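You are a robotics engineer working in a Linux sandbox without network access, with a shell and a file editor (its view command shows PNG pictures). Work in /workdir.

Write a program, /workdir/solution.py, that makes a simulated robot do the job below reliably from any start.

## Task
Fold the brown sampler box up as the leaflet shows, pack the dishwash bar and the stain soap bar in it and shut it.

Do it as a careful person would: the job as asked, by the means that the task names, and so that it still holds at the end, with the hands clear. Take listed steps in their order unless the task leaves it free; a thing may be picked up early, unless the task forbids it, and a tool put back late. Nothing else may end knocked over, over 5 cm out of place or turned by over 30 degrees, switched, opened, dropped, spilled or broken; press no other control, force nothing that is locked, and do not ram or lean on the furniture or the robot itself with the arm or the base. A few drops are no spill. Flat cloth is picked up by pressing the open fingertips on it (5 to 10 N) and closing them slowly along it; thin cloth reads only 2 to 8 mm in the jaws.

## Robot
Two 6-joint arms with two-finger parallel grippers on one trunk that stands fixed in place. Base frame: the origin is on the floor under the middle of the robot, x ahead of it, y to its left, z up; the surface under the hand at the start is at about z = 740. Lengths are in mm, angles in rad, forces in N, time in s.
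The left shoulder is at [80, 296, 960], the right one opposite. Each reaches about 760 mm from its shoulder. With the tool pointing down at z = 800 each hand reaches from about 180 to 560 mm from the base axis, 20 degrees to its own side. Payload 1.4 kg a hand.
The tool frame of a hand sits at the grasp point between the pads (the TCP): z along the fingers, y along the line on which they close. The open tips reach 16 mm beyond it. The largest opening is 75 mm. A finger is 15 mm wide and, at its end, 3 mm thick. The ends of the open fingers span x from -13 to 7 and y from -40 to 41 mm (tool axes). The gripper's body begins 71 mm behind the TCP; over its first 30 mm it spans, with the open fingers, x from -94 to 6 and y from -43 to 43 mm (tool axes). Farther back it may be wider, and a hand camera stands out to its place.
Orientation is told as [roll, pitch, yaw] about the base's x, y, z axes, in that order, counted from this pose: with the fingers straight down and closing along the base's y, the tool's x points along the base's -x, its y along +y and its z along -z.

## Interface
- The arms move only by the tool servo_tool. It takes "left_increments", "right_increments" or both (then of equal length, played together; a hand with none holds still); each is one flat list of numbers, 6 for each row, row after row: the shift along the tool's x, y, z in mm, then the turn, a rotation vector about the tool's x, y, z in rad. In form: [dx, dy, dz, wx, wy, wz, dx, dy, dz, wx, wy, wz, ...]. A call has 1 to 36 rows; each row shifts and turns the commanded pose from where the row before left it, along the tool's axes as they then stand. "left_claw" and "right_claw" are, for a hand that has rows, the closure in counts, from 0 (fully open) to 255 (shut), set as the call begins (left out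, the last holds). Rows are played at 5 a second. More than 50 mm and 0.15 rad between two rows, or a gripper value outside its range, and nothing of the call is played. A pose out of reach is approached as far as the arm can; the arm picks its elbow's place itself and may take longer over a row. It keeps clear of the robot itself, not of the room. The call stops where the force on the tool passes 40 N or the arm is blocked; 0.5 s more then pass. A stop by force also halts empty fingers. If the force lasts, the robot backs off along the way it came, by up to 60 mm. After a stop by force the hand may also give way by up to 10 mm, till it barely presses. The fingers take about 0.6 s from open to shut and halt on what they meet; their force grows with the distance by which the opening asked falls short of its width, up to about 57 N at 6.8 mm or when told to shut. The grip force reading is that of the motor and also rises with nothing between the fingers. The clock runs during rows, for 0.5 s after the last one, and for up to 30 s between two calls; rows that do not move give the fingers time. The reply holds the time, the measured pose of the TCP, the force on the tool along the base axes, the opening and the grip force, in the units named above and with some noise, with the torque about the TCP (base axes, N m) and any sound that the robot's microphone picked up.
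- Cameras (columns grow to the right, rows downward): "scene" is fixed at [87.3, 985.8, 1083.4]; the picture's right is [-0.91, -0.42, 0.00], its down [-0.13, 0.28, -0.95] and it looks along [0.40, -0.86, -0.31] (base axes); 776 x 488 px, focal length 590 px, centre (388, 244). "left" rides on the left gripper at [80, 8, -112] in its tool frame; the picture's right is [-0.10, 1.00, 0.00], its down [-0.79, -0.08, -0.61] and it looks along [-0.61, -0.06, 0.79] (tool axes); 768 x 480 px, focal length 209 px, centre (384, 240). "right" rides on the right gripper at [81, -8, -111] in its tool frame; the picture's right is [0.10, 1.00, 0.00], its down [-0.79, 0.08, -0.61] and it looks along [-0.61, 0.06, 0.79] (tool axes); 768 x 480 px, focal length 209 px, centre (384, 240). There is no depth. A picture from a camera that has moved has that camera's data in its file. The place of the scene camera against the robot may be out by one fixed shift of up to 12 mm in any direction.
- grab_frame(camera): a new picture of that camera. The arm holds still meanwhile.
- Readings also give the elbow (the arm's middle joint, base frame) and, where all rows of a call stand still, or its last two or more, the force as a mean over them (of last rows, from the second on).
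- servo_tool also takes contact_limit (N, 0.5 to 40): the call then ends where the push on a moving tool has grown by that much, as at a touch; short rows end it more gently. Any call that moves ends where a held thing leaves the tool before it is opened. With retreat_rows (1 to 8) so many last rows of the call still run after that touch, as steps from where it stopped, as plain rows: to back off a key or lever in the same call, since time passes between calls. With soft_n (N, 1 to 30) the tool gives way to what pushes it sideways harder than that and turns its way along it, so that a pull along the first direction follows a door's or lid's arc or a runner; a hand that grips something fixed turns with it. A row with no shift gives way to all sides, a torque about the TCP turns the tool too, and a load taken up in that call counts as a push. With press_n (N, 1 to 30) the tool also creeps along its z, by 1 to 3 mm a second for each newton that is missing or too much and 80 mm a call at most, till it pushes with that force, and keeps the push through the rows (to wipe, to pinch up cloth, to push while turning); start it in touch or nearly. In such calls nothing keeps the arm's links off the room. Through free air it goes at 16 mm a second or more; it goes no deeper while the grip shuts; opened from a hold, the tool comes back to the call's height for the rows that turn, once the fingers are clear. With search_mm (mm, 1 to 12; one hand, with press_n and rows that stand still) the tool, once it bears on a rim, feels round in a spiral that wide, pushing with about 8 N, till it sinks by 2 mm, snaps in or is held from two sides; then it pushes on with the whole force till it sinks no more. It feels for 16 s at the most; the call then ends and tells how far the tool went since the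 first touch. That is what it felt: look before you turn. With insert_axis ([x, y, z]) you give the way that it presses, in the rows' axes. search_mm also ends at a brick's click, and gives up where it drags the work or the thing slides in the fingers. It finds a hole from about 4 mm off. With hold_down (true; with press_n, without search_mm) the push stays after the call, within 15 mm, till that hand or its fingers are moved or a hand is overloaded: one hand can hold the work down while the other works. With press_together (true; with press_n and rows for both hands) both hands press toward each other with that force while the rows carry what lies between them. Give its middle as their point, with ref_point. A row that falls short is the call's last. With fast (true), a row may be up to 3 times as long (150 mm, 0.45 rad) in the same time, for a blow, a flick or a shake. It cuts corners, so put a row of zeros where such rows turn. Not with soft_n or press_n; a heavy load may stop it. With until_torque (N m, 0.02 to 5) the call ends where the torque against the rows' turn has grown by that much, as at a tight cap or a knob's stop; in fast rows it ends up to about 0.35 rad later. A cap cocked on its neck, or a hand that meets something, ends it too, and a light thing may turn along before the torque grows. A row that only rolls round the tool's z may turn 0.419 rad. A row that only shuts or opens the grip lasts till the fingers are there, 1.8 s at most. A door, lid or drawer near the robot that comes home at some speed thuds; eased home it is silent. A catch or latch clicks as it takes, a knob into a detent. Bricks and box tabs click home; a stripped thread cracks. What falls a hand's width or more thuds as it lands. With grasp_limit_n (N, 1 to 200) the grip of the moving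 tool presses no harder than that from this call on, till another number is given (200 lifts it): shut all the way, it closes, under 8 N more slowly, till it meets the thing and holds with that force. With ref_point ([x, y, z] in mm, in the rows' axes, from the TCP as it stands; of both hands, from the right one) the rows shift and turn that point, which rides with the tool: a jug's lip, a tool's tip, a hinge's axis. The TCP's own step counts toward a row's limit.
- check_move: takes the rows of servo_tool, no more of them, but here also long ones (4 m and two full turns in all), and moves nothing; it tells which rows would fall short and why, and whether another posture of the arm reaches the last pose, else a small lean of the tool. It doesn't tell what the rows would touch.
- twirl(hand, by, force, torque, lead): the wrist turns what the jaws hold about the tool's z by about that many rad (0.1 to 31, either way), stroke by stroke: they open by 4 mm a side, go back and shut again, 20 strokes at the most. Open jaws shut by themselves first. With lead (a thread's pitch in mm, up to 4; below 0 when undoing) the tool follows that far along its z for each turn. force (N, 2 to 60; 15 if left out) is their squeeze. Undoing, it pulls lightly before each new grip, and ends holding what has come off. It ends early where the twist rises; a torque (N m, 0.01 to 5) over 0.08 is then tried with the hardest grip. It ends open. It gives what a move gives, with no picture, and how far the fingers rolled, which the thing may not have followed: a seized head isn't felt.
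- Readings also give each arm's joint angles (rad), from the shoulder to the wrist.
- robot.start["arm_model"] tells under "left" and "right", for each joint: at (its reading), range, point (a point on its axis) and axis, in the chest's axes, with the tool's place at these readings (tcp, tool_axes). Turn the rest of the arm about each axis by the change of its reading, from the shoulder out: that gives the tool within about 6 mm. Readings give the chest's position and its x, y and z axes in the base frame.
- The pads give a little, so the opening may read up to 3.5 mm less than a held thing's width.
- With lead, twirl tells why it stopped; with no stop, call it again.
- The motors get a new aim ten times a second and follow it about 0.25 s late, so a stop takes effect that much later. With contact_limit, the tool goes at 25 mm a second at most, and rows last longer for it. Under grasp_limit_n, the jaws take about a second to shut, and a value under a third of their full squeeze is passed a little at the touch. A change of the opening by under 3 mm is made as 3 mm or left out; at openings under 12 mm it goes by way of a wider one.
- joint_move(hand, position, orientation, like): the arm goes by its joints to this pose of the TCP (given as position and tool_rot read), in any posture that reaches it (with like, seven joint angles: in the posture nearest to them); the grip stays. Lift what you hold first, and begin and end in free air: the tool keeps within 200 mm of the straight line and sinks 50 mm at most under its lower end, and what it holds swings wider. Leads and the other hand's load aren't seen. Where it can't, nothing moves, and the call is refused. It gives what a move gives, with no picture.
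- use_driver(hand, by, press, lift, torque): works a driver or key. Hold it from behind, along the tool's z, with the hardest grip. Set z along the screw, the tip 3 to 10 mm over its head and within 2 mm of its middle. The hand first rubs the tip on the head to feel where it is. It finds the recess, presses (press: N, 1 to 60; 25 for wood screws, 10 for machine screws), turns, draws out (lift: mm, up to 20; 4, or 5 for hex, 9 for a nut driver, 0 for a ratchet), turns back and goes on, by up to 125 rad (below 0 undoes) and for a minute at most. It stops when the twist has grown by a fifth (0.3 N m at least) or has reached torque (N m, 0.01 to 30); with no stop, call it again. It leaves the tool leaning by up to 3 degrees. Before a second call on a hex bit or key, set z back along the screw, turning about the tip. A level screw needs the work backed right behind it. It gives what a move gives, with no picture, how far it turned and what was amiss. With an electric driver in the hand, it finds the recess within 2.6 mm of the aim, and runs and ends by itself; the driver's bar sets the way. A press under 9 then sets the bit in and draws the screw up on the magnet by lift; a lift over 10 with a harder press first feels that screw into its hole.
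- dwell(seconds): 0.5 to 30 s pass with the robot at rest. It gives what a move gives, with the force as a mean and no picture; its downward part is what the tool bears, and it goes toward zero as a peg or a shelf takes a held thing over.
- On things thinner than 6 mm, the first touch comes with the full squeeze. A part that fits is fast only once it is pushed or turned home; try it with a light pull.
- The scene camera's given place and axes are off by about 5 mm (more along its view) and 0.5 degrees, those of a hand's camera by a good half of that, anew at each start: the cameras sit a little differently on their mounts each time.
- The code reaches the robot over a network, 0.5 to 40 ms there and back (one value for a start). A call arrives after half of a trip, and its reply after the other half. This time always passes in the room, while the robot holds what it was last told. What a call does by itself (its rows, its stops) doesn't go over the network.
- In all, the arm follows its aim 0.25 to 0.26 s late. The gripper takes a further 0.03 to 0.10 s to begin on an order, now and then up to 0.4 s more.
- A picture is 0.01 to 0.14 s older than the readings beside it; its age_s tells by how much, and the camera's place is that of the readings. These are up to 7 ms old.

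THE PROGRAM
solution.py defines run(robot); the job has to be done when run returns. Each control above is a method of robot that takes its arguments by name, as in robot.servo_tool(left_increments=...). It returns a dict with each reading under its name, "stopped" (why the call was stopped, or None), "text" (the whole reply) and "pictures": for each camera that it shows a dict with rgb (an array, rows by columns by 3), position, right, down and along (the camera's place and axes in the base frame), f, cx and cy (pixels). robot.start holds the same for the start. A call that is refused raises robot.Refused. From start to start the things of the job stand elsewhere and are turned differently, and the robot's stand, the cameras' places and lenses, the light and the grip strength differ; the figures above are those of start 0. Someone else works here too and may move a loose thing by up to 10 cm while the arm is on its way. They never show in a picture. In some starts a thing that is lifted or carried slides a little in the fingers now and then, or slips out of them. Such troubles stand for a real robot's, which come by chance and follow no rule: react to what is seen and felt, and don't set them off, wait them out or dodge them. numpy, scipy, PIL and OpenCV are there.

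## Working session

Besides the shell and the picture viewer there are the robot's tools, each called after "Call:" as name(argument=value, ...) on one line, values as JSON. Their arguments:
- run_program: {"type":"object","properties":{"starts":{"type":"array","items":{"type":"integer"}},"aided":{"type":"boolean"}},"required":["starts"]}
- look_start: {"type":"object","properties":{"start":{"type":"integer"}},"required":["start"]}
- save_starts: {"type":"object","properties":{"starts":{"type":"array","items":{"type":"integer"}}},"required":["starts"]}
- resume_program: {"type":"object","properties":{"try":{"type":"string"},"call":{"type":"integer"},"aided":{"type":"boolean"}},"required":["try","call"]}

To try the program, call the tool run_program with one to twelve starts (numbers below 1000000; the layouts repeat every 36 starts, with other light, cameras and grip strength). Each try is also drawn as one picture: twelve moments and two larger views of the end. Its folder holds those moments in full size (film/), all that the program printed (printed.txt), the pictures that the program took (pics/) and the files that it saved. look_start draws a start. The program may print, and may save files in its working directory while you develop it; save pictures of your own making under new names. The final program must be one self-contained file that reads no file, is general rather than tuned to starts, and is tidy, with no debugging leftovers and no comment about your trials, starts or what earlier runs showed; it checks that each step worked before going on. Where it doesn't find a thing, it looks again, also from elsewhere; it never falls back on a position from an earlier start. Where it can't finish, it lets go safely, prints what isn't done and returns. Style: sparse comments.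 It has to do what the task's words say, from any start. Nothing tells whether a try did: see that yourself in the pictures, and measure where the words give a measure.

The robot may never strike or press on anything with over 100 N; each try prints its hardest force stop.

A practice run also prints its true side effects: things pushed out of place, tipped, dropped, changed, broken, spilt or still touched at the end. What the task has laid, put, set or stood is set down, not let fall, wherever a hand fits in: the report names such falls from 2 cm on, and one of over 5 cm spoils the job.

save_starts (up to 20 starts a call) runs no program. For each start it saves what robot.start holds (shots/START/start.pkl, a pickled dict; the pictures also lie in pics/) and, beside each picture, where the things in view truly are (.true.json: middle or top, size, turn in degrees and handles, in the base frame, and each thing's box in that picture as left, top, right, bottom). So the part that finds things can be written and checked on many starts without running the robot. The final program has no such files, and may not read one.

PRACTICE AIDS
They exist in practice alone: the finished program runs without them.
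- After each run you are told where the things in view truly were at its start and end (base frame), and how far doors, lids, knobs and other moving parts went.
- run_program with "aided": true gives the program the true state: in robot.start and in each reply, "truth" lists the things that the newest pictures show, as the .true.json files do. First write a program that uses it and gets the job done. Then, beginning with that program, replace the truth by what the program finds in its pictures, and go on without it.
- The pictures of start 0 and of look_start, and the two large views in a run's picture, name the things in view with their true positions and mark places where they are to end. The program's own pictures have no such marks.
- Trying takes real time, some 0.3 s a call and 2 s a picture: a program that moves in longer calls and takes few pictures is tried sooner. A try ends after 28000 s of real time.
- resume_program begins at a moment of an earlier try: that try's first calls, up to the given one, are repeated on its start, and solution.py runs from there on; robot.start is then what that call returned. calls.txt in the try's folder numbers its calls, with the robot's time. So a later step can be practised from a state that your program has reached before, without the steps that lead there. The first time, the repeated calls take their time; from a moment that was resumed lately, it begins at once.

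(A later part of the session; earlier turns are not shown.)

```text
truly, parts that move: brown sampler box left lid wing turns from 90 (shut) to 0 (open) degrees: 0 at the start, 0 to 162.9 on the way, 95.8 at the end; brown sampler box left back ear turns from 90 (shut) to 0 (open) degrees: 0 at the start, -17.9 to 172.1 on the way, 89.6 at the end; brown sampler box lid turns from 90 (shut) to 0 (open) degrees: 0 at the start, -2.5 to 93.3 on the way, 92.8 at the end; brown sampler box left side turns from 90 (shut) to 0 (open) degrees: -0 at the start, -0 to 144.2 on the way, 89.6 at the end; brown sampler box lid flap turns from 90 (shut) to 0 (open) degrees: 0 at the start, 0 to 136.1 on the way, 87 at the end; brown sampler box back wall turns from 90 (shut) to 0 (open) degrees: -0 at the start, -2.4 to 90.4 on the way, 87.9 at the end; brown sampler box right lid wing turns from 90 (shut) to 0 (open) degrees: 0 at the start, 0 to 162.9 on the way, 95.7 at the end; brown sampler box left front ear turns from 90 (shut) to 0 (open) degrees: -0 at the start, -17.7 to 172.1 on the way, 89.6 at the end
The box is folded, packed and shut.

start 225: the program ran to its end; ended at 738 s after 530 calls; force stops 5, the hardest at 60 N; side effects: none; picture: runs/066_start225/film.png
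truly, at the start (base frame, mm): brown sampler box middle [438.0, 55.0, 741.0], turned 17.0 degrees; dishwash bar middle [372.0, -289.0, 749.0], turned 108.0 degrees; brown sampler box inside top [437.0, 57.0, 743.0], turned 17.0 degrees; stain soap bar middle [485.0, -244.0, 749.0], turned 111.0 degrees; brown sampler box lid flap middle [345.0, 358.0, 741.0], turned to 0.0 degrees (shut 90.0, open 0.0); brown sampler box lid middle [375.0, 262.0, 741.0], turned to 0.0 degrees (shut 90.0, open 0.0); brown sampler box left lid wing middle [274.0, 234.0, 741.0], turned to 0.0 degrees (shut 90.0, open 0.0); brown sampler box right lid wing middle [473.0, 296.0, 741.0], turned to 0.0 degrees (shut 90.0, open 0.0); brown sampler box back wall middle [405.0, 161.0, 741.0], turned to -0.0 degrees (shut 90.0, open 0.0); brown sampler box left back ear middle [296.0, 124.0, 741.0], turned to 0.0 degrees (shut 90.0, open 0.0); brown sampler box right back ear middle [517.0, 192.0, 741.0], turned to 0.0 degrees (shut 90.0, open 0.0)
truly, at the end (base frame, mm): brown sampler box middle [428.0, 133.0, 741.0], turned 10.0 degrees; dishwash bar middle [372.0, -289.0, 749.0], turned 108.0 degrees; brown sampler box inside top [428.0, 135.0, 743.0], turned 10.0 degrees; stain soap bar middle [485.0, -244.0, 749.0], turned 111.0 degrees; brown sampler box wall top middle [442.0, 56.0, 800.0], turned to 81.8 degrees (shut 90.0, open 0.0); brown sampler box front wall middle [443.0, 53.0, 771.0], turned to 89.6 degrees (shut 90.0, open 0.0); brown sampler box right front ear middle [499.0, 66.0, 771.0], turned to 89.6 degrees (shut 90.0, open 0.0); brown sampler box inner wall middle [441.0, 60.0, 772.0], turned to 97.4 degrees (shut 90.0, open 0.0); brown sampler box left front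 ear middle [385.0, 46.0, 771.0], turned to 89.6 degrees (shut 90.0, open 0.0); brown sampler box left lid wing middle [285.0, 330.0, 742.0], turned to 1.2 degrees (shut 90.0, open 0.0); brown sampler box lid middle [389.0, 346.0, 741.0], turned to -0.0 degrees (shut 90.0, open 0.0); brown sampler box lid flap middle [370.0, 445.0, 742.0], turned to 0.4 degrees (shut 90.0, open 0.0); brown sampler box right side middle [513.0, 149.0, 771.0], turned to 89.0 degrees (shut 90.0, open 0.0); brown sampler box left back ear middle [357.0, 200.0, 771.0], turned to 89.7 degrees (shut 90.0, open 0.0); brown sampler box left side middle [342.0, 117.0, 771.0], turned to 89.0 degrees (shut 90.0, open 0.0); brown sampler box back wall middle [408.0, 242.0, 741.0], turned to 0.0 degrees (shut 90.0, open 0.0)
truly, parts that move: brown sampler box lid flap turns from 90 (shut) to 0 (open) degrees: 0 at the start, 0 to 0.4 on the way, 0.4 at the end; brown sampler box lid turns from 90 (shut) to 0 (open) degrees: 0 at the start, -1.3 to 0.3 on the way, -0 at the end; brown sampler box left lid wing turns from 90 (shut) to 0 (open) degrees: 0 at the start, 0 to 1.2 on the way, 1.2 at the end; brown sampler box right lid wing turns from 90 (shut) to 0 (open) degrees: 0 at the start, 0 to 0.7 on the way, 0.5 at the end; brown sampler box back wall turns from 90 (shut) to 0 (open) degrees: -0 at the start, -2.8 to 3.4 on the way, 0 at the end; brown sampler box left back ear turns from 90 (shut) to 0 (open) degrees: 0 at the start, -26.9 to 172.1 on the way, 89.7 at the end; brown sampler box right back ear turns from 90 (shut) to 0 (open) degrees: 0 at the start, -24.9 to 172.1 on the way, 89.5 at the end; brown sampler box left front ear turns from 90 (shut) to 0 (open) degrees: -0 at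 the start, -26.6 to 172.1 on the way, 89.6 at the end
Stopped, as an arm was held up. Not done: the front wall, the back wall, wings and flap, packing the bars, shutting the lid.

start 228: the program ran to its end; ended at 1183 s after 833 calls; force stops 3, the hardest at 40 N; side effects: none; picture: runs/066_start228/film.png
truly, at the start (base frame, mm): brown sampler box middle [475.0, 403.0, 741.0], turned -12.0 degrees; dishwash bar middle [358.0, -131.0, 749.0], turned 162.0 degrees; brown sampler box inside top [475.0, 404.0, 743.0], turned -12.0 degrees; stain soap bar middle [535.0, -122.0, 749.0], turned 120.0 degrees; brown sampler box left front ear middle [339.0, 321.0, 741.0], turned to -0.0 degrees (shut 90.0, open 0.0); brown sampler box inner wall middle [438.0, 231.0, 741.0], turned to 0.0 degrees (shut 90.0, open 0.0); brown sampler box wall top middle [445.0, 263.0, 741.0], turned to -0.0 degrees (shut 90.0, open 0.0); brown sampler box front wall middle [452.0, 294.0, 741.0], turned to -0.0 degrees (shut 90.0, open 0.0); brown sampler box left side middle [361.0, 427.0, 741.0], turned to -0.0 degrees (shut 90.0, open 0.0); brown sampler box right front ear middle [565.0, 273.0, 741.0], turned to -0.0 degrees (shut 90.0, open 0.0); brown sampler box left back ear middle [384.0, 532.0, 741.0], turned to 0.0 degrees (shut 90.0, open 0.0); brown sampler box right side middle [588.0, 379.0, 741.0], turned to -0.0 degrees (shut 90.0, open 0.0); brown sampler box back wall middle [498.0, 511.0, 741.0], turned to -0.0 degrees (shut 90.0, open 0.0); trial disinfectant bottle middle [560.0, -705.0, 806.0], turned 40.0 degrees
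truly, at the end (base frame, mm): brown sampler box middle [364.0, 35.0, 741.0], turned 0.0 degrees; dishwash bar middle [395.0, 32.0, 752.0], turned -90.0 degrees; brown sampler box inside top [364.0, 37.0, 743.0], turned 0.0 degrees; stain soap bar middle [326.0, 34.0, 752.0], turned -90.0 degrees; brown sampler box wall top middle [363.0, -44.0, 800.0], turned to 89.0 degrees (shut 90.0, open 0.0); brown sampler box front wall middle [363.0, -47.0, 771.0], turned to 89.5 degrees (shut 90.0, open 0.0); brown sampler box inner wall middle [363.0, -40.0, 771.0], turned to 90.3 degrees (shut 90.0, open 0.0); brown sampler box lid flap middle [363.0, -35.0, 776.0], turned to 87.9 degrees (shut 90.0, open 0.0); brown sampler box left back ear middle [306.0, 113.0, 771.0], turned to 89.6 degrees (shut 90.0, open 0.0); brown sampler box back wall middle [364.0, 118.0, 771.0], turned to 87.8 degrees (shut 90.0, open 0.0); brown sampler box right back ear middle [421.0, 113.0, 771.0], turned to 89.5 degrees (shut 90.0, open 0.0); brown sampler box left side middle [277.0, 35.0, 771.0], turned to 89.3 degrees (shut 90.0, open 0.0); brown sampler box left lid wing middle [282.0, 39.0, 777.0], turned to 90.0 degrees (shut 90.0, open 0.0); brown sampler box lid middle [364.0, 42.0, 800.0], turned to 91.9 degrees (shut 90.0, open 0.0); brown sampler box right lid wing middle [444.0, 38.0, 778.0], turned to 95.1 degrees (shut 90.0, open 0.0); brown sampler box right side middle [450.0, 35.0, 771.0], turned to 89.3 degrees (shut 90.0, open 0.0)
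truly, parts that move: brown sampler box left front ear turns from 90 (shut) to 0 (open) degrees: -0 at the start, -25.4 to 172.1 on the way, 89.6 at the end; brown sampler box inner wall turns from 90 (shut) to 0 (open) degrees: 0 at the start, -0.1 to 131.1 on the way, 90.3 at the end; brown sampler box wall top turns from 90 (shut) to 0 (open) degrees: -0 at the start, -0.2 to 90.3 on the way, 89 at the end; brown sampler box front wall turns from 90 (shut) to 0 (open) degrees: -0 at the start, -0.3 to 90.5 on the way, 89.5 at the end; brown sampler box left side turns from 90 (shut) to 0 (open) degrees: -0 at the start, -0 to 147 on the way, 89.3 at the end; brown sampler box right front ear turns from 90 (shut) to 0 (open) degrees: -0 at the start, -27.3 to 172.1 on the way, 89.6 at the end; brown sampler box left back ear turns from 90 (shut) to 0 (open) degrees: 0 at the start, -25.7 to 172.1 on the way, 89.6 at the end; brown sampler box right side turns from 90 (shut) to 0 (open) degrees: -0 at the start, -0 to 147.6 on the way, 89.3 at the end
The box is folded, packed and shut.

start 231: the program ran to its end; ended at 1075 s after 735 calls; force stops 0; side effects: none; picture: runs/066_start231/film.png
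truly, at the start (base frame, mm): brown sampler box middle [358.0, 248.0, 741.0], turned -20.0 degrees; dishwash bar middle [321.0, -289.0, 749.0], turned -87.0 degrees; brown sampler box inside top [358.0, 249.0, 743.0], turned -20.0 degrees; stain soap bar middle [417.0, -263.0, 749.0], turned 0.0 degrees; brown sampler box inner wall middle [296.0, 84.0, 741.0], turned to 0.0 degrees (shut 90.0, open 0.0); brown sampler box wall top middle [308.0, 114.0, 741.0], turned to -0.0 degrees (shut 90.0, open 0.0); brown sampler box front wall middle [319.0, 144.0, 741.0], turned to -0.0 degrees (shut 90.0, open 0.0); brown sampler box right front ear middle [428.0, 106.0, 741.0], turned to -0.0 degrees (shut 90.0, open 0.0); brown sampler box left front ear middle [212.0, 187.0, 741.0], turned to -0.0 degrees (shut 90.0, open 0.0); brown sampler box right side middle [466.0, 207.0, 741.0], turned to -0.0 degrees (shut 90.0, open 0.0); brown sampler box left side middle [249.0, 288.0, 741.0], turned to -0.0 degrees (shut 90.0, open 0.0); brown sampler box back wall middle [396.0, 351.0, 741.0], turned to -0.0 degrees (shut 90.0, open 0.0); brown sampler box right back ear middle [503.0, 308.0, 741.0], turned to 0.0 degrees (shut 90.0, open 0.0); brown sampler box left back ear middle [287.0, 389.0, 741.0], turned to 0.0 degrees (shut 90.0, open 0.0); box leaflet middle [713.0, 158.0, 873.0], turned -93.0 degrees; brown sampler box lid middle [433.0, 450.0, 741.0], turned to 0.0 degrees (shut 90.0, open 0.0)
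truly, at the end (base frame, mm): brown sampler box middle [352.0, 46.0, 741.0], turned 2.0 degrees; dishwash bar middle [385.0, 48.0, 752.0], turned 92.0 degrees; brown sampler box inside top [352.0, 47.0, 743.0], turned 2.0 degrees; stain soap bar middle [318.0, 42.0, 752.0], turned 90.0 degrees; brown sampler box wall top middle [354.0, -33.0, 800.0], turned to 87.3 degrees (shut 90.0, open 0.0); brown sampler box left front ear middle [297.0, -34.0, 771.0], turned to 89.6 degrees (shut 90.0, open 0.0); brown sampler box front wall middle [354.0, -36.0, 771.0], turned to 89.5 degrees (shut 90.0, open 0.0); brown sampler box inner wall middle [354.0, -29.0, 771.0], turned to 92.0 degrees (shut 90.0, open 0.0); brown sampler box lid flap middle [354.0, -25.0, 773.0], turned to 87.0 degrees (shut 90.0, open 0.0); brown sampler box left back ear middle [292.0, 122.0, 771.0], turned to 89.5 degrees (shut 90.0, open 0.0); brown sampler box back wall middle [350.0, 128.0, 771.0], turned to 87.9 degrees (shut 90.0, open 0.0); brown sampler box right back ear middle [407.0, 126.0, 771.0], turned to 89.5 degrees (shut 90.0, open 0.0); brown sampler box left side middle [265.0, 43.0, 771.0], turned to 89.5 degrees (shut 90.0, open 0.0); brown sampler box left lid wing middle [272.0, 47.0, 776.0], turned to 94.3 degrees (shut 90.0, open 0.0); brown sampler box lid middle [352.0, 53.0, 799.0], turned to 92.8 degrees (shut 90.0, open 0.0); brown sampler box right lid wing middle [432.0, 52.0, 776.0], turned to 95.3 degrees (shut 90.0, open 0.0)
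truly, parts that move: brown sampler box inner wall turns from 90 (shut) to 0 (open) degrees: 0 at the start, 0 to 128.6 on the way, 92 at the end; brown sampler box wall top turns from 90 (shut) to 0 (open) degrees: -0 at the start, -1.2 to 89.1 on the way, 87.3 at the end; brown sampler box front wall turns from 90 (shut) to 0 (open) degrees: -0 at the start, -0.2 to 90.5 on the way, 89.5 at the end; brown sampler box right front ear turns from 90 (shut) to 0 (open) degrees: -0 at the start, -23.4 to 172.1 on the way, 89.6 at the end; brown sampler box left front ear turns from 90 (shut) to 0 (open) degrees: -0 at the start, -22.1 to 172.1 on the way, 89.6 at the end; brown sampler box right side turns from 90 (shut) to 0 (open) degrees: -0 at the start, -0 to 146.3 on the way, 89.5 at the end; brown sampler box left side turns from 90 (shut) to 0 (open) degrees: -0 at the start, -0 to 145.9 on the way, 89.5 at the end; brown sampler box back wall turns from 90 (shut) to 0 (open) degrees: -0 at the start, -2.3 to 90.4 on the way, 87.9 at the end
The box is folded, packed and shut.

start 234: the program ran to its end; ended at 1097 s after 759 calls; force stops 1, the hardest at 40 N; side effects: none; picture: runs/066_start234/film.png
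truly, at the start (base frame, mm): brown sampler box middle [456.0, 145.0, 741.0], turned -9.0 degrees; dishwash bar middle [365.0, -337.0, 749.0], turned 43.0 degrees; brown sampler box inside top [456.0, 147.0, 743.0], turned -9.0 degrees; stain soap bar middle [510.0, -321.0, 749.0], turned 82.0 degrees; brown sampler box left lid wing middle [387.0, 379.0, 741.0], turned to 0.0 degrees (shut 90.0, open 0.0); brown sampler box left back ear middle [358.0, 270.0, 741.0], turned to 0.0 degrees (shut 90.0, open 0.0); brown sampler box lid middle [490.0, 359.0, 741.0], turned to 0.0 degrees (shut 90.0, open 0.0); brown sampler box lid flap middle [505.0, 459.0, 741.0], turned to 0.0 degrees (shut 90.0, open 0.0); brown sampler box back wall middle [473.0, 255.0, 741.0], turned to -0.0 degrees (shut 90.0, open 0.0); brown sampler box left side middle [341.0, 164.0, 741.0], turned to -0.0 degrees (shut 90.0, open 0.0); brown sampler box right lid wing middle [593.0, 346.0, 741.0], turned to 0.0 degrees (shut 90.0, open 0.0); brown sampler box right back ear middle [587.0, 234.0, 741.0], turned to 0.0 degrees (shut 90.0, open 0.0); brown sampler box left front ear middle [325.0, 57.0, 741.0], turned to -0.0 degrees (shut 90.0, open 0.0)
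truly, at the end (base frame, mm): brown sampler box middle [363.0, 33.0, 741.0], turned 1.0 degrees; dishwash bar middle [396.0, 31.0, 752.0], turned 91.0 degrees; brown sampler box inside top [363.0, 35.0, 743.0], turned 1.0 degrees; stain soap bar middle [329.0, 33.0, 752.0], turned 91.0 degrees; brown sampler box wall top middle [364.0, -45.0, 800.0], turned to 86.9 degrees (shut 90.0, open 0.0); brown sampler box front wall middle [364.0, -49.0, 771.0], turned to 89.5 degrees (shut 90.0, open 0.0); brown sampler box inner wall middle [364.0, -42.0, 771.0], turned to 92.4 degrees (shut 90.0, open 0.0); brown sampler box lid flap middle [364.0, -37.0, 776.0], turned to 87.8 degrees (shut 90.0, open 0.0); brown sampler box left back ear middle [305.0, 111.0, 771.0], turned to 89.5 degrees (shut 90.0, open 0.0); brown sampler box back wall middle [362.0, 116.0, 771.0], turned to 87.8 degrees (shut 90.0, open 0.0); brown sampler box right back ear middle [420.0, 112.0, 771.0], turned to 89.5 degrees (shut 90.0, open 0.0); brown sampler box left side middle [276.0, 32.0, 771.0], turned to 89.3 degrees (shut 90.0, open 0.0); brown sampler box left lid wing middle [284.0, 36.0, 777.0], turned to 97.3 degrees (shut 90.0, open 0.0); brown sampler box lid middle [363.0, 40.0, 800.0], turned to 92.0 degrees (shut 90.0, open 0.0); brown sampler box right lid wing middle [443.0, 38.0, 777.0], turned to 96.4 degrees (shut 90.0, open 0.0); brown sampler box right side middle [450.0, 34.0, 771.0], turned to 89.3 degrees (shut 90.0, open 0.0)
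truly, parts that move: brown sampler box left lid wing turns from 90 (shut) to 0 (open) degrees: 0 at the start, 0 to 165.8 on the way, 97.3 at the end; brown sampler box left back ear turns from 90 (shut) to 0 (open) degrees: 0 at the start, -24.1 to 172.1 on the way, 89.5 at the end; brown sampler box lid turns from 90 (shut) to 0 (open) degrees: 0 at the start, -2.5 to 92.1 on the way, 92 at the end; brown sampler box lid flap turns from 90 (shut) to 0 (open) degrees: 0 at the start, 0 to 136.3 on the way, 87.8 at the end; brown sampler box back wall turns from 90 (shut) to 0 (open) degrees: -0 at the start, -2.3 to 90.4 on the way, 87.8 at the end; brown sampler box left side turns from 90 (shut) to 0 (open) degrees: -0 at the start, -0 to 146.5 on the way, 89.3 at the end; brown sampler box right lid wing turns from 90 (shut) to 0 (open) degrees: 0 at the start, 0 to 163.9 on the way, 96.4 at the end; brown sampler box right back ear turns from 90 (shut) to 0 (open) degrees: 0 at the start, -25.6 to 172.1 on the way, 89.5 at the end
The box is folded, packed and shut.

start 237: the program ran to its end; ended at 1123 s after 775 calls; force stops 0; side effects: none; picture: runs/066_start237/film.png
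truly, at the start (base frame, mm): brown sampler box middle [416.0, 132.0, 741.0], turned 6.0 degrees; dishwash bar middle [389.0, -262.0, 749.0], turned 141.0 degrees; brown sampler box inside top [416.0, 134.0, 743.0], turned 6.0 degrees; stain soap bar middle [535.0, -272.0, 749.0], turned 47.0 degrees; brown sampler box left side middle [301.0, 119.0, 741.0], turned to 0.0 degrees (shut 90.0, open 0.0); brown sampler box back wall middle [404.0, 242.0, 741.0], turned to -0.0 degrees (shut 90.0, open 0.0); brown sampler box left back ear middle [290.0, 226.0, 741.0], turned to 0.0 degrees (shut 90.0, open 0.0); brown sampler box front wall middle [428.0, 22.0, 741.0], turned to -0.0 degrees (shut 90.0, open 0.0); brown sampler box left front ear middle [313.0, 12.0, 741.0], turned to -0.0 degrees (shut 90.0, open 0.0); brown sampler box right side middle [531.0, 145.0, 741.0], turned to -0.0 degrees (shut 90.0, open 0.0); brown sampler box right back ear middle [520.0, 252.0, 741.0], turned to 0.0 degrees (shut 90.0, open 0.0); brown sampler box lid middle [393.0, 347.0, 741.0], turned to 0.0 degrees (shut 90.0, open 0.0); brown sampler box wall top middle [432.0, -10.0, 741.0], turned to -0.0 degrees (shut 90.0, open 0.0); brown sampler box left lid wing middle [289.0, 339.0, 741.0], turned to 0.0 degrees (shut 90.0, open 0.0); brown sampler box inner wall middle [435.0, -42.0, 741.0], turned to 0.0 degrees (shut 90.0, open 0.0); brown sampler box right front ear middle [543.0, 38.0, 741.0], turned to -0.0 degrees (shut 90.0, open 0.0)
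truly, at the end (base frame, mm): brown sampler box middle [361.0, 23.0, 741.0], turned -1.0 degrees; dishwash bar middle [392.0, 16.0, 752.0], turned -93.0 degrees; brown sampler box inside top [361.0, 25.0, 743.0], turned -1.0 degrees; stain soap bar middle [325.0, 19.0, 752.0], turned 89.0 degrees; brown sampler box wall top middle [359.0, -56.0, 800.0], turned to 88.2 degrees (shut 90.0, open 0.0); brown sampler box front wall middle [359.0, -59.0, 771.0], turned to 89.5 degrees (shut 90.0, open 0.0); brown sampler box inner wall middle [359.0, -52.0, 771.0], turned to 91.1 degrees (shut 90.0, open 0.0); brown sampler box lid flap middle [360.0, -47.0, 772.0], turned to 86.8 degrees (shut 90.0, open 0.0); brown sampler box left back ear middle [305.0, 102.0, 771.0], turned to 89.8 degrees (shut 90.0, open 0.0); brown sampler box back wall middle [362.0, 106.0, 771.0], turned to 87.9 degrees (shut 90.0, open 0.0); brown sampler box right back ear middle [419.0, 100.0, 771.0], turned to 89.7 degrees (shut 90.0, open 0.0); brown sampler box left side middle [274.0, 24.0, 771.0], turned to 89.7 degrees (shut 90.0, open 0.0); brown sampler box left lid wing middle [279.0, 28.0, 776.0], turned to 91.3 degrees (shut 90.0, open 0.0); brown sampler box lid middle [361.0, 30.0, 798.0], turned to 93.1 degrees (shut 90.0, open 0.0); brown sampler box right lid wing middle [442.0, 26.0, 776.0], turned to 92.1 degrees (shut 90.0, open 0.0); brown sampler box right side middle [447.0, 22.0, 771.0], turned to 89.7 degrees (shut 90.0, open 0.0)
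truly, parts that move: brown sampler box left side turns from 90 (shut) to 0 (open) degrees: 0 at the start, 0 to 147.3 on the way, 89.7 at the end; brown sampler box back wall turns from 90 (shut) to 0 (open) degrees: -0 at the start, -2.2 to 90.4 on the way, 87.9 at the end; brown sampler box left back ear turns from 90 (shut) to 0 (open) degrees: 0 at the start, -26.6 to 172.1 on the way, 89.8 at the end; brown sampler box front wall turns from 90 (shut) to 0 (open) degrees: -0 at the start, -0.3 to 90.5 on the way, 89.5 at the end; brown sampler box left front ear turns from 90 (shut) to 0 (open) degrees: -0 at the start, -26.3 to 172.1 on the way, 89.6 at the end; brown sampler box right side turns from 90 (shut) to 0 (open) degrees: -0 at the start, -0 to 145.9 on the way, 89.7 at the end; brown sampler box right back ear turns from 90 (shut) to 0 (open) degrees: 0 at the start, -22.6 to 172.1 on the way, 89.7 at the end; brown sampler box lid turns from 90 (shut) to 0 (open) degrees: 0 at the start, -2.9 to 94 on the way, 93.1 at the end
The box is folded, packed and shut.

start 240: the program ran to its end; ended at 1140 s after 761 calls; force stops 0; side effects: none; picture: runs/066_start240/film.png
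truly, at the start (base frame, mm): brown sampler box middle [461.0, 190.0, 741.0], turned -173.0 degrees; dishwash bar middle [347.0, -257.0, 749.0], turned -45.0 degrees; brown sampler box inside top [461.0, 189.0, 743.0], turned -173.0 degrees; stain soap bar middle [503.0, -266.0, 749.0], turned 109.0 degrees; brown sampler box right lid wing middle [385.0, -41.0, 741.0], turned to 0.0 degrees (shut 90.0, open 0.0); brown sampler box lid flap middle [500.0, -124.0, 741.0], turned to 0.0 degrees (shut 90.0, open 0.0); brown sampler box lid middle [488.0, -24.0, 741.0], turned to 0.0 degrees (shut 90.0, open 0.0); brown sampler box right front ear middle [333.0, 283.0, 741.0], turned to -0.0 degrees (shut 90.0, open 0.0); brown sampler box inner wall middle [439.0, 364.0, 741.0], turned to 0.0 degrees (shut 90.0, open 0.0); brown sampler box right back ear middle [359.0, 69.0, 741.0], turned to 0.0 degrees (shut 90.0, open 0.0); brown sampler box wall top middle [443.0, 333.0, 741.0], turned to -0.0 degrees (shut 90.0, open 0.0); brown sampler box front wall middle [447.0, 300.0, 741.0], turned to -0.0 degrees (shut 90.0, open 0.0); brown sampler box back wall middle [474.0, 81.0, 741.0], turned to -0.0 degrees (shut 90.0, open 0.0); brown sampler box left lid wing middle [592.0, -14.0, 741.0], turned to 0.0 degrees (shut 90.0, open 0.0); brown sampler box right side middle [346.0, 176.0, 741.0], turned to -0.0 degrees (shut 90.0, open 0.0); brown sampler box left front ear middle [562.0, 312.0, 741.0], turned to -0.0 degrees (shut 90.0, open 0.0)
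truly, at the end (base frame, mm): brown sampler box middle [361.0, 50.0, 741.0], turned 3.0 degrees; dishwash bar middle [394.0, 46.0, 752.0], turned 93.0 degrees; brown sampler box inside top [361.0, 52.0, 743.0], turned 3.0 degrees; stain soap bar middle [326.0, 46.0, 752.0], turned -87.0 degrees; brown sampler box wall top middle [365.0, -28.0, 800.0], turned to 89.7 degrees (shut 90.0, open 0.0); brown sampler box front wall middle [366.0, -32.0, 771.0], turned to 89.5 degrees (shut 90.0, open 0.0); brown sampler box inner wall middle [365.0, -24.0, 771.0], turned to 89.6 degrees (shut 90.0, open 0.0); brown sampler box lid flap middle [365.0, -20.0, 774.0], turned to 87.3 degrees (shut 90.0, open 0.0); brown sampler box left back ear middle [300.0, 126.0, 771.0], turned to 89.5 degrees (shut 90.0, open 0.0); brown sampler box back wall middle [357.0, 133.0, 771.0], turned to 87.9 degrees (shut 90.0, open 0.0); brown sampler box right back ear middle [415.0, 131.0, 771.0], turned to 89.5 degrees (shut 90.0, open 0.0); brown sampler box left side middle [275.0, 46.0, 771.0], turned to 89.4 degrees (shut 90.0, open 0.0); brown sampler box left lid wing middle [281.0, 50.0, 776.0], turned to 95.0 degrees (shut 90.0, open 0.0); brown sampler box lid middle [361.0, 57.0, 799.0], turned to 92.6 degrees (shut 90.0, open 0.0); brown sampler box right lid wing middle [441.0, 58.0, 777.0], turned to 96.0 degrees (shut 90.0, open 0.0); brown sampler box right side middle [448.0, 55.0, 771.0], turned to 89.4 degrees (shut 90.0, open 0.0)
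truly, parts that move: brown sampler box right lid wing turns from 90 (shut) to 0 (open) degrees: 0 at the start, 0 to 163.6 on the way, 96 at the end; brown sampler box lid flap turns from 90 (shut) to 0 (open) degrees: 0 at the start, 0 to 136.1 on the way, 87.3 at the end; brown sampler box lid turns from 90 (shut) to 0 (open) degrees: 0 at the start, -2.5 to 92.7 on the way, 92.6 at the end; brown sampler box right front ear turns from 90 (shut) to 0 (open) degrees: -0 at the start, -23.9 to 172.1 on the way, 89.6 at the end; brown sampler box inner wall turns from 90 (shut) to 0 (open) degrees: 0 at the start, 0 to 130.3 on the way, 89.6 at the end; brown sampler box right back ear turns from 90 (shut) to 0 (open) degrees: 0 at the start, -24.2 to 172.1 on the way, 89.5 at the end; brown sampler box wall top turns from 90 (shut) to 0 (open) degrees: -0 at the start, -0.1 to 91.2 on the way, 89.7 at the end; brown sampler box front wall turns from 90 (shut) to 0 (open) degrees: -0 at the start, -0.2 to 90.5 on the way, 89.5 at the end
The box is folded, packed and shut.

start 243: the program ran to its end; ended at 1231 s after 849 calls; force stops 0; side effects: none; picture: runs/066_start243/film.png
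truly, at the start (base frame, mm): brown sampler box middle [398.0, 155.0, 741.0], turned -14.0 degrees; dishwash bar middle [328.0, -309.0, 749.0], turned -22.0 degrees; brown sampler box inside top [399.0, 156.0, 743.0], turned -14.0 degrees; stain soap bar middle [515.0, -315.0, 749.0], turned 112.0 degrees; brown sampler box left lid wing middle [351.0, 393.0, 741.0], turned to 0.0 degrees (shut 90.0, open 0.0); brown sampler box left back ear middle [313.0, 288.0, 741.0], turned to 0.0 degrees (shut 90.0, open 0.0); brown sampler box lid middle [452.0, 364.0, 741.0], turned to 0.0 degrees (shut 90.0, open 0.0); brown sampler box lid flap middle [477.0, 462.0, 741.0], turned to 0.0 degrees (shut 90.0, open 0.0); brown sampler box back wall middle [426.0, 262.0, 741.0], turned to -0.0 degrees (shut 90.0, open 0.0); brown sampler box left side middle [286.0, 183.0, 741.0], turned to -0.0 degrees (shut 90.0, open 0.0); brown sampler box right lid wing middle [554.0, 342.0, 741.0], turned to 0.0 degrees (shut 90.0, open 0.0); brown sampler box right back ear middle [537.0, 231.0, 741.0], turned to 0.0 degrees (shut 90.0, open 0.0); brown sampler box left front ear middle [260.0, 79.0, 741.0], turned to -0.0 degrees (shut 90.0, open 0.0)
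truly, at the end (base frame, mm): brown sampler box middle [367.0, 27.0, 741.0], turned -1.0 degrees; dishwash bar middle [399.0, 14.0, 752.0], turned 89.0 degrees; brown sampler box inside top [367.0, 29.0, 743.0], turned -1.0 degrees; stain soap bar middle [332.0, 27.0, 752.0], turned -92.0 degrees; brown sampler box wall top middle [366.0, -51.0, 800.0], turned to 86.9 degrees (shut 90.0, open 0.0); brown sampler box front wall middle [366.0, -55.0, 771.0], turned to 89.5 degrees (shut 90.0, open 0.0); brown sampler box inner wall middle [366.0, -48.0, 771.0], turned to 92.4 degrees (shut 90.0, open 0.0); brown sampler box lid flap middle [366.0, -43.0, 774.0], turned to 87.5 degrees (shut 90.0, open 0.0); brown sampler box left back ear middle [311.0, 106.0, 771.0], turned to 89.5 degrees (shut 90.0, open 0.0); brown sampler box back wall middle [368.0, 110.0, 771.0], turned to 87.8 degrees (shut 90.0, open 0.0); brown sampler box right back ear middle [426.0, 105.0, 771.0], turned to 89.6 degrees (shut 90.0, open 0.0); brown sampler box left side middle [280.0, 28.0, 771.0], turned to 89.3 degrees (shut 90.0, open 0.0); brown sampler box left lid wing middle [286.0, 32.0, 777.0], turned to 92.6 degrees (shut 90.0, open 0.0); brown sampler box lid middle [367.0, 34.0, 799.0], turned to 92.4 degrees (shut 90.0, open 0.0); brown sampler box right lid wing middle [450.0, 30.0, 777.0], turned to 88.7 degrees (shut 90.0, open 0.0); brown sampler box right side middle [454.0, 26.0, 771.0], turned to 89.3 degrees (shut 90.0, open 0.0)
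truly, parts that move: brown sampler box left lid wing turns from 90 (shut) to 0 (open) degrees: 0 at the start, 0 to 158.3 on the way, 92.6 at the end; brown sampler box left back ear turns from 90 (shut) to 0 (open) degrees: 0 at the start, -25.2 to 172.1 on the way, 89.5 at the end; brown sampler box lid turns from 90 (shut) to 0 (open) degrees: 0 at the start, -2.2 to 92.5 on the way, 92.4 at the end; brown sampler box lid flap turns from 90 (shut) to 0 (open) degrees: 0 at the start, 0 to 136.4 on the way, 87.5 at the end; brown sampler box back wall turns from 90 (shut) to 0 (open) degrees: -0 at the start, -2.3 to 90.4 on the way, 87.8 at the end; brown sampler box left side turns from 90 (shut) to 0 (open) degrees: -0 at the start, -0 to 146.9 on the way, 89.3 at the end; brown sampler box right lid wing turns from 90 (shut) to 0 (open) degrees: 0 at the start, 0 to 166.7 on the way, 88.7 at the end; brown sampler box right back ear turns from 90 (shut) to 0 (open) degrees: 0 at the start, -25.5 to 172.1 on the way, 89.6 at the end
The box is folded, packed and shut.
```

View /workdir/runs/066_start225/film.png

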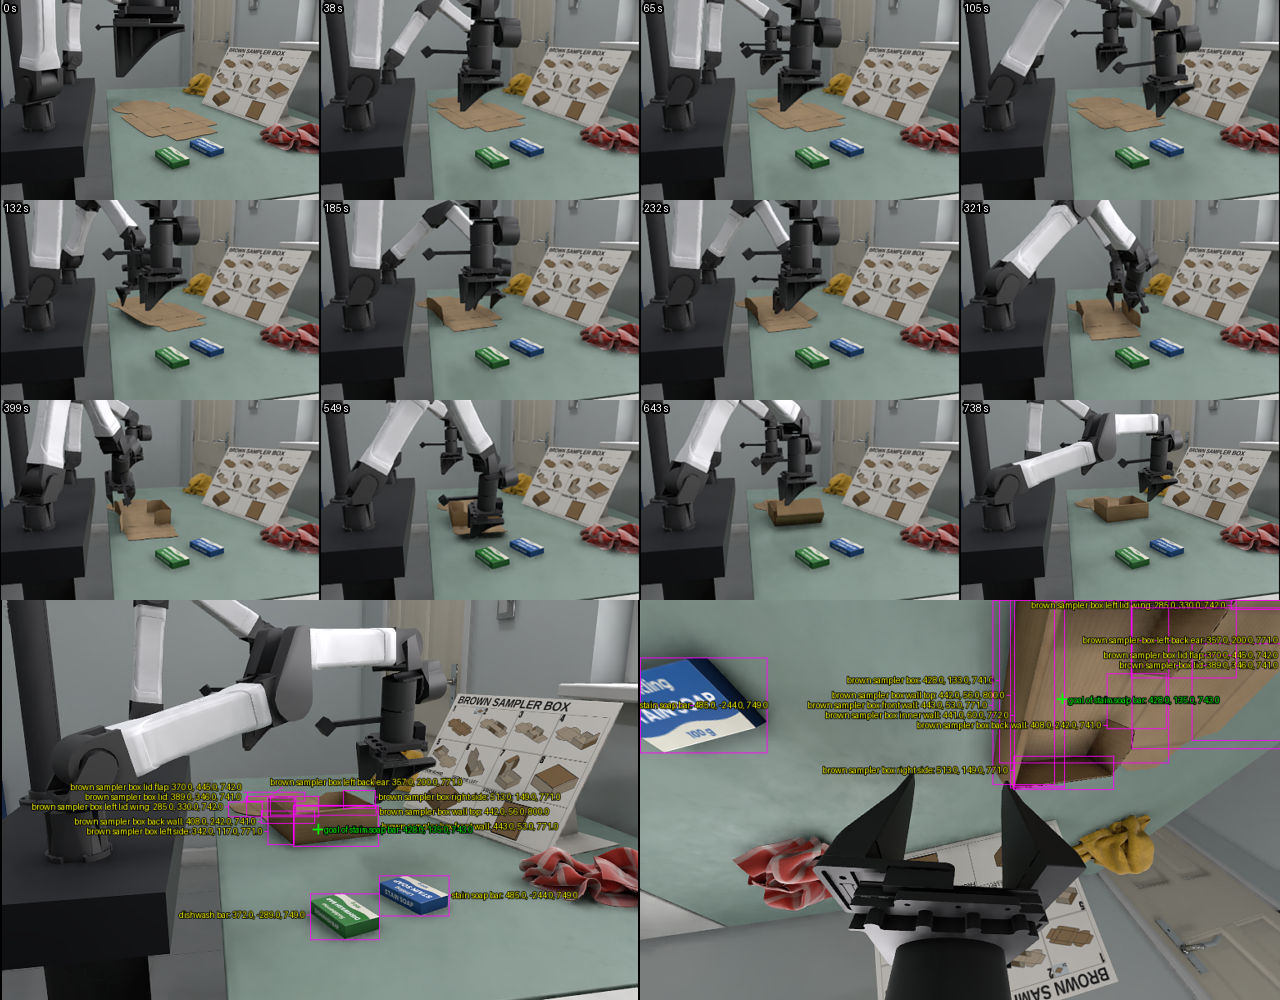

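```bash
cd /workdir && ls runs/066_start225 runs/066_start225/film && cat runs/066_start225/printed.txt | tail -5 && tail -75 runs/066_start225/calls.txt | cut -c1-220
```

```text
runs/066_start225:
calls.txt
film
film.png
pics
printed.txt
solution.py

runs/066_start225/film:
00_0s.png
01_38s.png
02_65s.png
03_105s.png
04_132s.png
05_185s.png
06_232s.png
07_321s.png
08_399s.png
09_549s.png
10_643s.png
11_738s.png
Stopped, as an arm was held up. Not done: the front wall, the back wall, wings and flap, packing the bars, shutting the lid.
456 644.5 s grab_frame
457 646.3 s servo_tool
458 646.3 s grab_frame
459 648.6 s servo_tool
460 649.4 s servo_tool
461 650.3 s servo_tool
462 651.2 s servo_tool
463 654.3 s servo_tool
464 655.0 s servo_tool
465 656.8 s servo_tool
466 658.2 s servo_tool
467 659.0 s servo_tool
468 661.0 s servo_tool
469 662.7 s servo_tool
470 664.4 s servo_tool
471 665.6 s servo_tool
472 666.7 s servo_tool
473 668.2 s servo_tool
474 669.2 s servo_tool
475 670.7 s servo_tool
476 673.2 s servo_tool
477 675.7 s servo_tool
478 676.6 s servo_tool
479 678.2 s servo_tool
480 678.2 s grab_frame
481 679.8 s servo_tool
482 679.8 s grab_frame
483 681.6 s servo_tool
484 681.7 s grab_frame
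485 683.4 s servo_tool
486 683.4 s grab_frame
487 685.8 s servo_tool
488 686.5 s servo_tool
489 687.4 s servo_tool
490 688.3 s servo_tool
491 691.5 s servo_tool
492 692.2 s servo_tool
493 693.9 s servo_tool
494 696.2 s servo_tool
495 696.9 s servo_tool
496 697.6 s servo_tool
497 698.7 s servo_tool
498 699.9 s servo_tool
499 701.2 s servo_tool
500 703.3 s servo_tool
501 704.1 s servo_tool
502 704.9 s servo_tool
503 706.4 s servo_tool
504 707.5 s servo_tool
505 708.4 s servo_tool
506 709.5 s servo_tool
507 710.9 s servo_tool
508 711.9 s servo_tool
509 714.0 s servo_tool
510 715.6 s servo_tool
511 716.5 s servo_tool
512 718.0 s servo_tool
513 720.2 s servo_tool
514 721.9 s servo_tool
515 722.6 s servo_tool
516 723.3 s servo_tool
517 724.0 s servo_tool
518 724.7 s servo_tool
519 725.7 s servo_tool
520 728.0 s servo_tool
521 729.2 s servo_tool
522 730.0 s servo_tool
523 731.0 s servo_tool
524 732.5 s servo_tool
525 733.5 s servo_tool
526 735.4 s servo_tool
527 736.1 s servo_tool
528 736.8 s servo_tool
529 737.5 s servo_tool
530 738.2 s servo_tool
```

```bash
cd /workdir && cat src/2_robot.py
```

```text
# ---------------------------------------------------------------- the arms

JOINTS = [0, 1, 3, 4, 5, 6]
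STIFFNESS = np.array([280, 280, 280, 17, 15, 15.0])
# joint zeros, camera mount, shoulder mount
ERROR_SPREAD = np.repeat([.04, 3, .006, 4, .01], [6, 3, 3, 3, 3])
HAND = np.array([(x, y * side, z) for side in (-1, 1)
                 for x, y, z in ((98, 12, -120), (-94, 48, -70), (0, 48, -70), (-45, 30, -175))])


class Arm:
    """One arm. Goals are true poses; the command leads them by a joint offset, which makes up
    for friction or sets a push."""

    def __init__(self, rig, name):
        self.rig, self.name = rig, name
        model = rig.reply['arm_model'][name]
        chest = pose(rig.reply['chest position'], np.array(rig.reply['chest axes']).T)
        self.home = np.array(model['at'])[JOINTS]
        self.limits = np.array(model['range'])[JOINTS].T
        self.points = apply(chest, np.array(model['point'])[JOINTS])
        self.axes = unit(np.array(model['axis'])[JOINTS] @ chest[:3, :3].T)
        self.tool = chest @ pose(model['tcp'], spin(rotvec(np.array(model['tool_axes']).T)))
        self.errors = np.zeros(18)
        self.sag = 0.0
        self.off = np.zeros(6)
        self.command = self.reading()
        self.here()

    @property
    def q(self):
        return np.array(self.rig.reply[self.name + '_joint angles'])[JOINTS]

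    @property
    def width(self):
        return self.rig.reply[self.name + '_gripper_width']

    @property
    def load(self):
        return np.linalg.norm(self.rig.reply[self.name + '_force'])

    def reading(self):
        reply = self.rig.reply
        R = Rotation.from_euler('xyz', reply[self.name + '_tool_rot']).as_matrix()
        return pose(reply[self.name + '_position'], R @ down())

    def chain(self, q):
        R, t, points, axes = np.eye(3), np.zeros(3), [], []
        for p, a, turn in zip(self.points, self.axes, q - self.home):
            points.append(R @ p + t)
            axes.append(R @ a)
            R = R @ spin(a * turn)
            t = points[-1] - R @ p
        T, axes = pose(t, R) @ self.tool, np.array(axes)
        return T, np.r_[np.cross(axes, T[:3, 3] - points).T, axes.T]

    def solve(self, T, q):
        weight = np.repeat([1, 200.0], 3)
        for _ in range(60):
            F, J = self.chain(q)
            e, J = gap(T, F) * weight, J * weight[:, None]
            if np.linalg.norm(e) < .02:
                break
            dq = np.linalg.solve(J.T @ J + 25 * np.eye(6), J.T @ e)
            q = np.clip(q + dq / max(1, abs(dq).max() / .4), *self.limits)
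        return q

    def shoulder(self):
        return nudge(pose(self.points[0]), self.errors[12:]) @ pose(-self.points[0])

    def place(self, q):
        return self.shoulder() @ self.chain(q + self.errors[:6])[0]

    def true(self, q=None):
        return up(self.place(self.q if q is None else q), self.sag)

    def joints(self, T, q):
        zeros = self.errors[:6]
        return self.solve(inv(self.shoulder()) @ up(T, -self.sag), q + zeros) - zeros

    def posture(self, T):
        d = T[:3, 3] - self.points[0]
        return self.joints(T, np.array([-np.arctan2(d[1], d[0]), .3, 1.7, 1.2, 1.57, 0]))

    def camera(self, q, mount):
        return self.place(q) @ mount @ nudge(np.eye(4), self.errors[6:12])

    def reaches(self, T, elbow):
        """In reach with the elbow bent by at least so many rad; a straight arm is unsteady."""
        q = self.posture(T)
        return q[2] > elbow and np.linalg.norm(gap(self.true(q), T) * np.repeat([1, 200], 3)) < 1.5

    def fits(self, T):
        return self.reaches(T, .6) and apply(T, HAND)[:, 0].min() > 165

    def twist(self, T):
        """How far the wrist has to roll for an upright tool."""
        d = T[:2, 3] - self.points[0, :2]
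        return abs(wrap(np.degrees(np.arctan2(-T[1, 0], -T[0, 0]) - np.arctan2(d[1], d[0]))))

    def easy(self, T):
        """A quick test of reach for an upright tool."""
        return T[0, 3] > 235 and np.linalg.norm(T[:2, 3] - self.points[0, :2]) < 462 and self.twist(T) < 110

    def lag(self):
        return self.solve(self.command, self.q) - self.q

    def here(self):
        self.goal = self.true()

    def plan(self, goals, push=None, point=tip(), off=0, step=30, turn=.12, n=0, hold=0):
        poses, last = [], self.goal
        for T in goals if isinstance(goals, list) else [goals]:
            poses += between(last, T, step, turn, n)
            last = T
        qs = [self.joints(self.goal, self.q)]
        for T in poses:
            qs.append(self.joints(T, qs[-1]))
        before, self.off = self.solve(self.command, self.q) - qs[0], np.zeros(6) + off
        if push is not None:
            T, J = self.chain(qs[-1])
            self.off += J.T @ np.r_[push, np.cross(T[:3, :3] @ point, push)] / 1000 / STIFFNESS
        path = [self.command]
        for k in range(1, len(qs)):
            q = qs[k] + before + (self.off - before) * k / len(poses)
            q = np.clip(q, self.limits[0] + .02, self.limits[1] - .02)
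            path += between(path[-1], self.chain(q)[0], 45, .14)
        self.goal = last
        return path[1:] + path[-1:] * hold

    def move(self, goals, width=None, grip=200, **how):
        """Follow the goals; width sets the opening and grip limits the squeeze."""
        extra = {}
        if width is not None:
            extra = {self.name + '_claw': int(round(255 * (1 - np.clip(width, 0, 75) / 75))),
                     'grasp_limit_n': grip}
        self.rig.play({self: self.plan(goals, **how)}, **extra)

    def stay(self, **how):
        self.move(self.goal, off=self.off, **how)

    def settle(self, times=1):
        for _ in range(times):
            e = gap(self.goal, self.true())
            if self.load < 22 and (np.linalg.norm(e[:3]) > .8 or np.linalg.norm(e[3:]) > .008):
                self.move(self.goal, off=self.lag())

    def travel(self, T, width=None, settle=1):
        """Rise, cross over by the joints with the fingertips above everything, and sink."""
        ends = [up(P, max(0, TABLE + self.rig.clear - apply(P, tip())[2])) for P in (self.goal, T)]
        qa, qb = self.joints(ends[0], self.q), self.posture(ends[1])
        n = int(np.ceil(max(1, *abs(qb - qa) / .35)))
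        way = [self.true(qa + (qb - qa) * k / n) for k in range(n + 1)]
        if ends[0][2, 3] == self.goal[2, 3]:
            way.pop(0)
        if ends[1][2, 3] > T[2, 3]:
            way += between(ends[1], T, 22)
        self.move(way, width, step=42, hold=int(not settle))
        self.settle(settle)

    def approach(self, T, over, width):
        """Come down on T from a halt so far above it, where the joints' lag is taken up."""
        self.travel(up(T, over), width)
        self.move(T, off=self.off, step=15)
        self.settle()

    def bear(self, newtons):
        self.here()
        self.move(self.goal, push=-newtons * Z, n=2)

    def press(self, T, newtons, width):
        self.travel(up(T, 8), width)
        self.move(up(T, -2), step=5)
        self.bear(newtons)

    def rise(self, height, width=None):
        self.here()
        if width is not None:
            self.move(self.goal, width, n=2)
        self.move([self.goal, up(self.goal, height)])


class Rig:
    def __init__(self, robot):
        self.robot, self.reply = robot, robot.start
        self.left, self.right = Arm(self, 'left'), Arm(self, 'right')
        self.clear = 110
        self.clicks = 0

    def play(self, paths, tries=4, **extra):
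        """Play the paths together. If the jaws lose touch with something or a row falls short,
        the rest is still played."""
        arms = (self.left, self.right)
        n = max(map(len, paths.values()))
        paths = {arm: path + path[-1:] * (n - len(path)) for arm, path in paths.items()}
        rows = {}
        for arm, path in paths.items():
            rows[arm.name + '_increments'] = flat = []
            for T in path[:36]:
                step = inv(arm.command) @ T
                flat += [float(x) for x in (*step[:3, 3], *rotvec(step[:3, :3]))]
                arm.command = T
        self.reply = self.robot.servo_tool(**rows, **extra)
        stopped, done = self.reply['stopped'], 36
        slip = re.search(r'row (\d+).*held thing', stopped or '')
        short = re.search(r'row (\d+).*short by', self.reply['text'])
        self.clicks += self.reply['text'].count('click')
        if slip:
            done = min(int(slip[1]), n) - 1
            paths = {arm: paths.get(arm, [arm.command] * n) for arm in arms}
        elif short:
            done = int(short[1]) if tries else n
        for arm in arms if stopped else paths if short else ():
            arm.command = arm.reading()
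            if not slip and (stopped or done >= n):
                arm.off = np.zeros(6)
                arm.here()
        if stopped and not slip:
            raise HeldUp('an arm was held up')
        if done < n:
            self.play({arm: between(arm.command, path[done], 45, .14) + path[done + 1:]
                       for arm, path in paths.items()}, tries - bool(short))

    def dwell(self, seconds):
        self.reply = self.robot.dwell(seconds=seconds)

    def picture(self, arm):
        return self.robot.grab_frame(camera=arm.name)['pictures'][arm.name]
```

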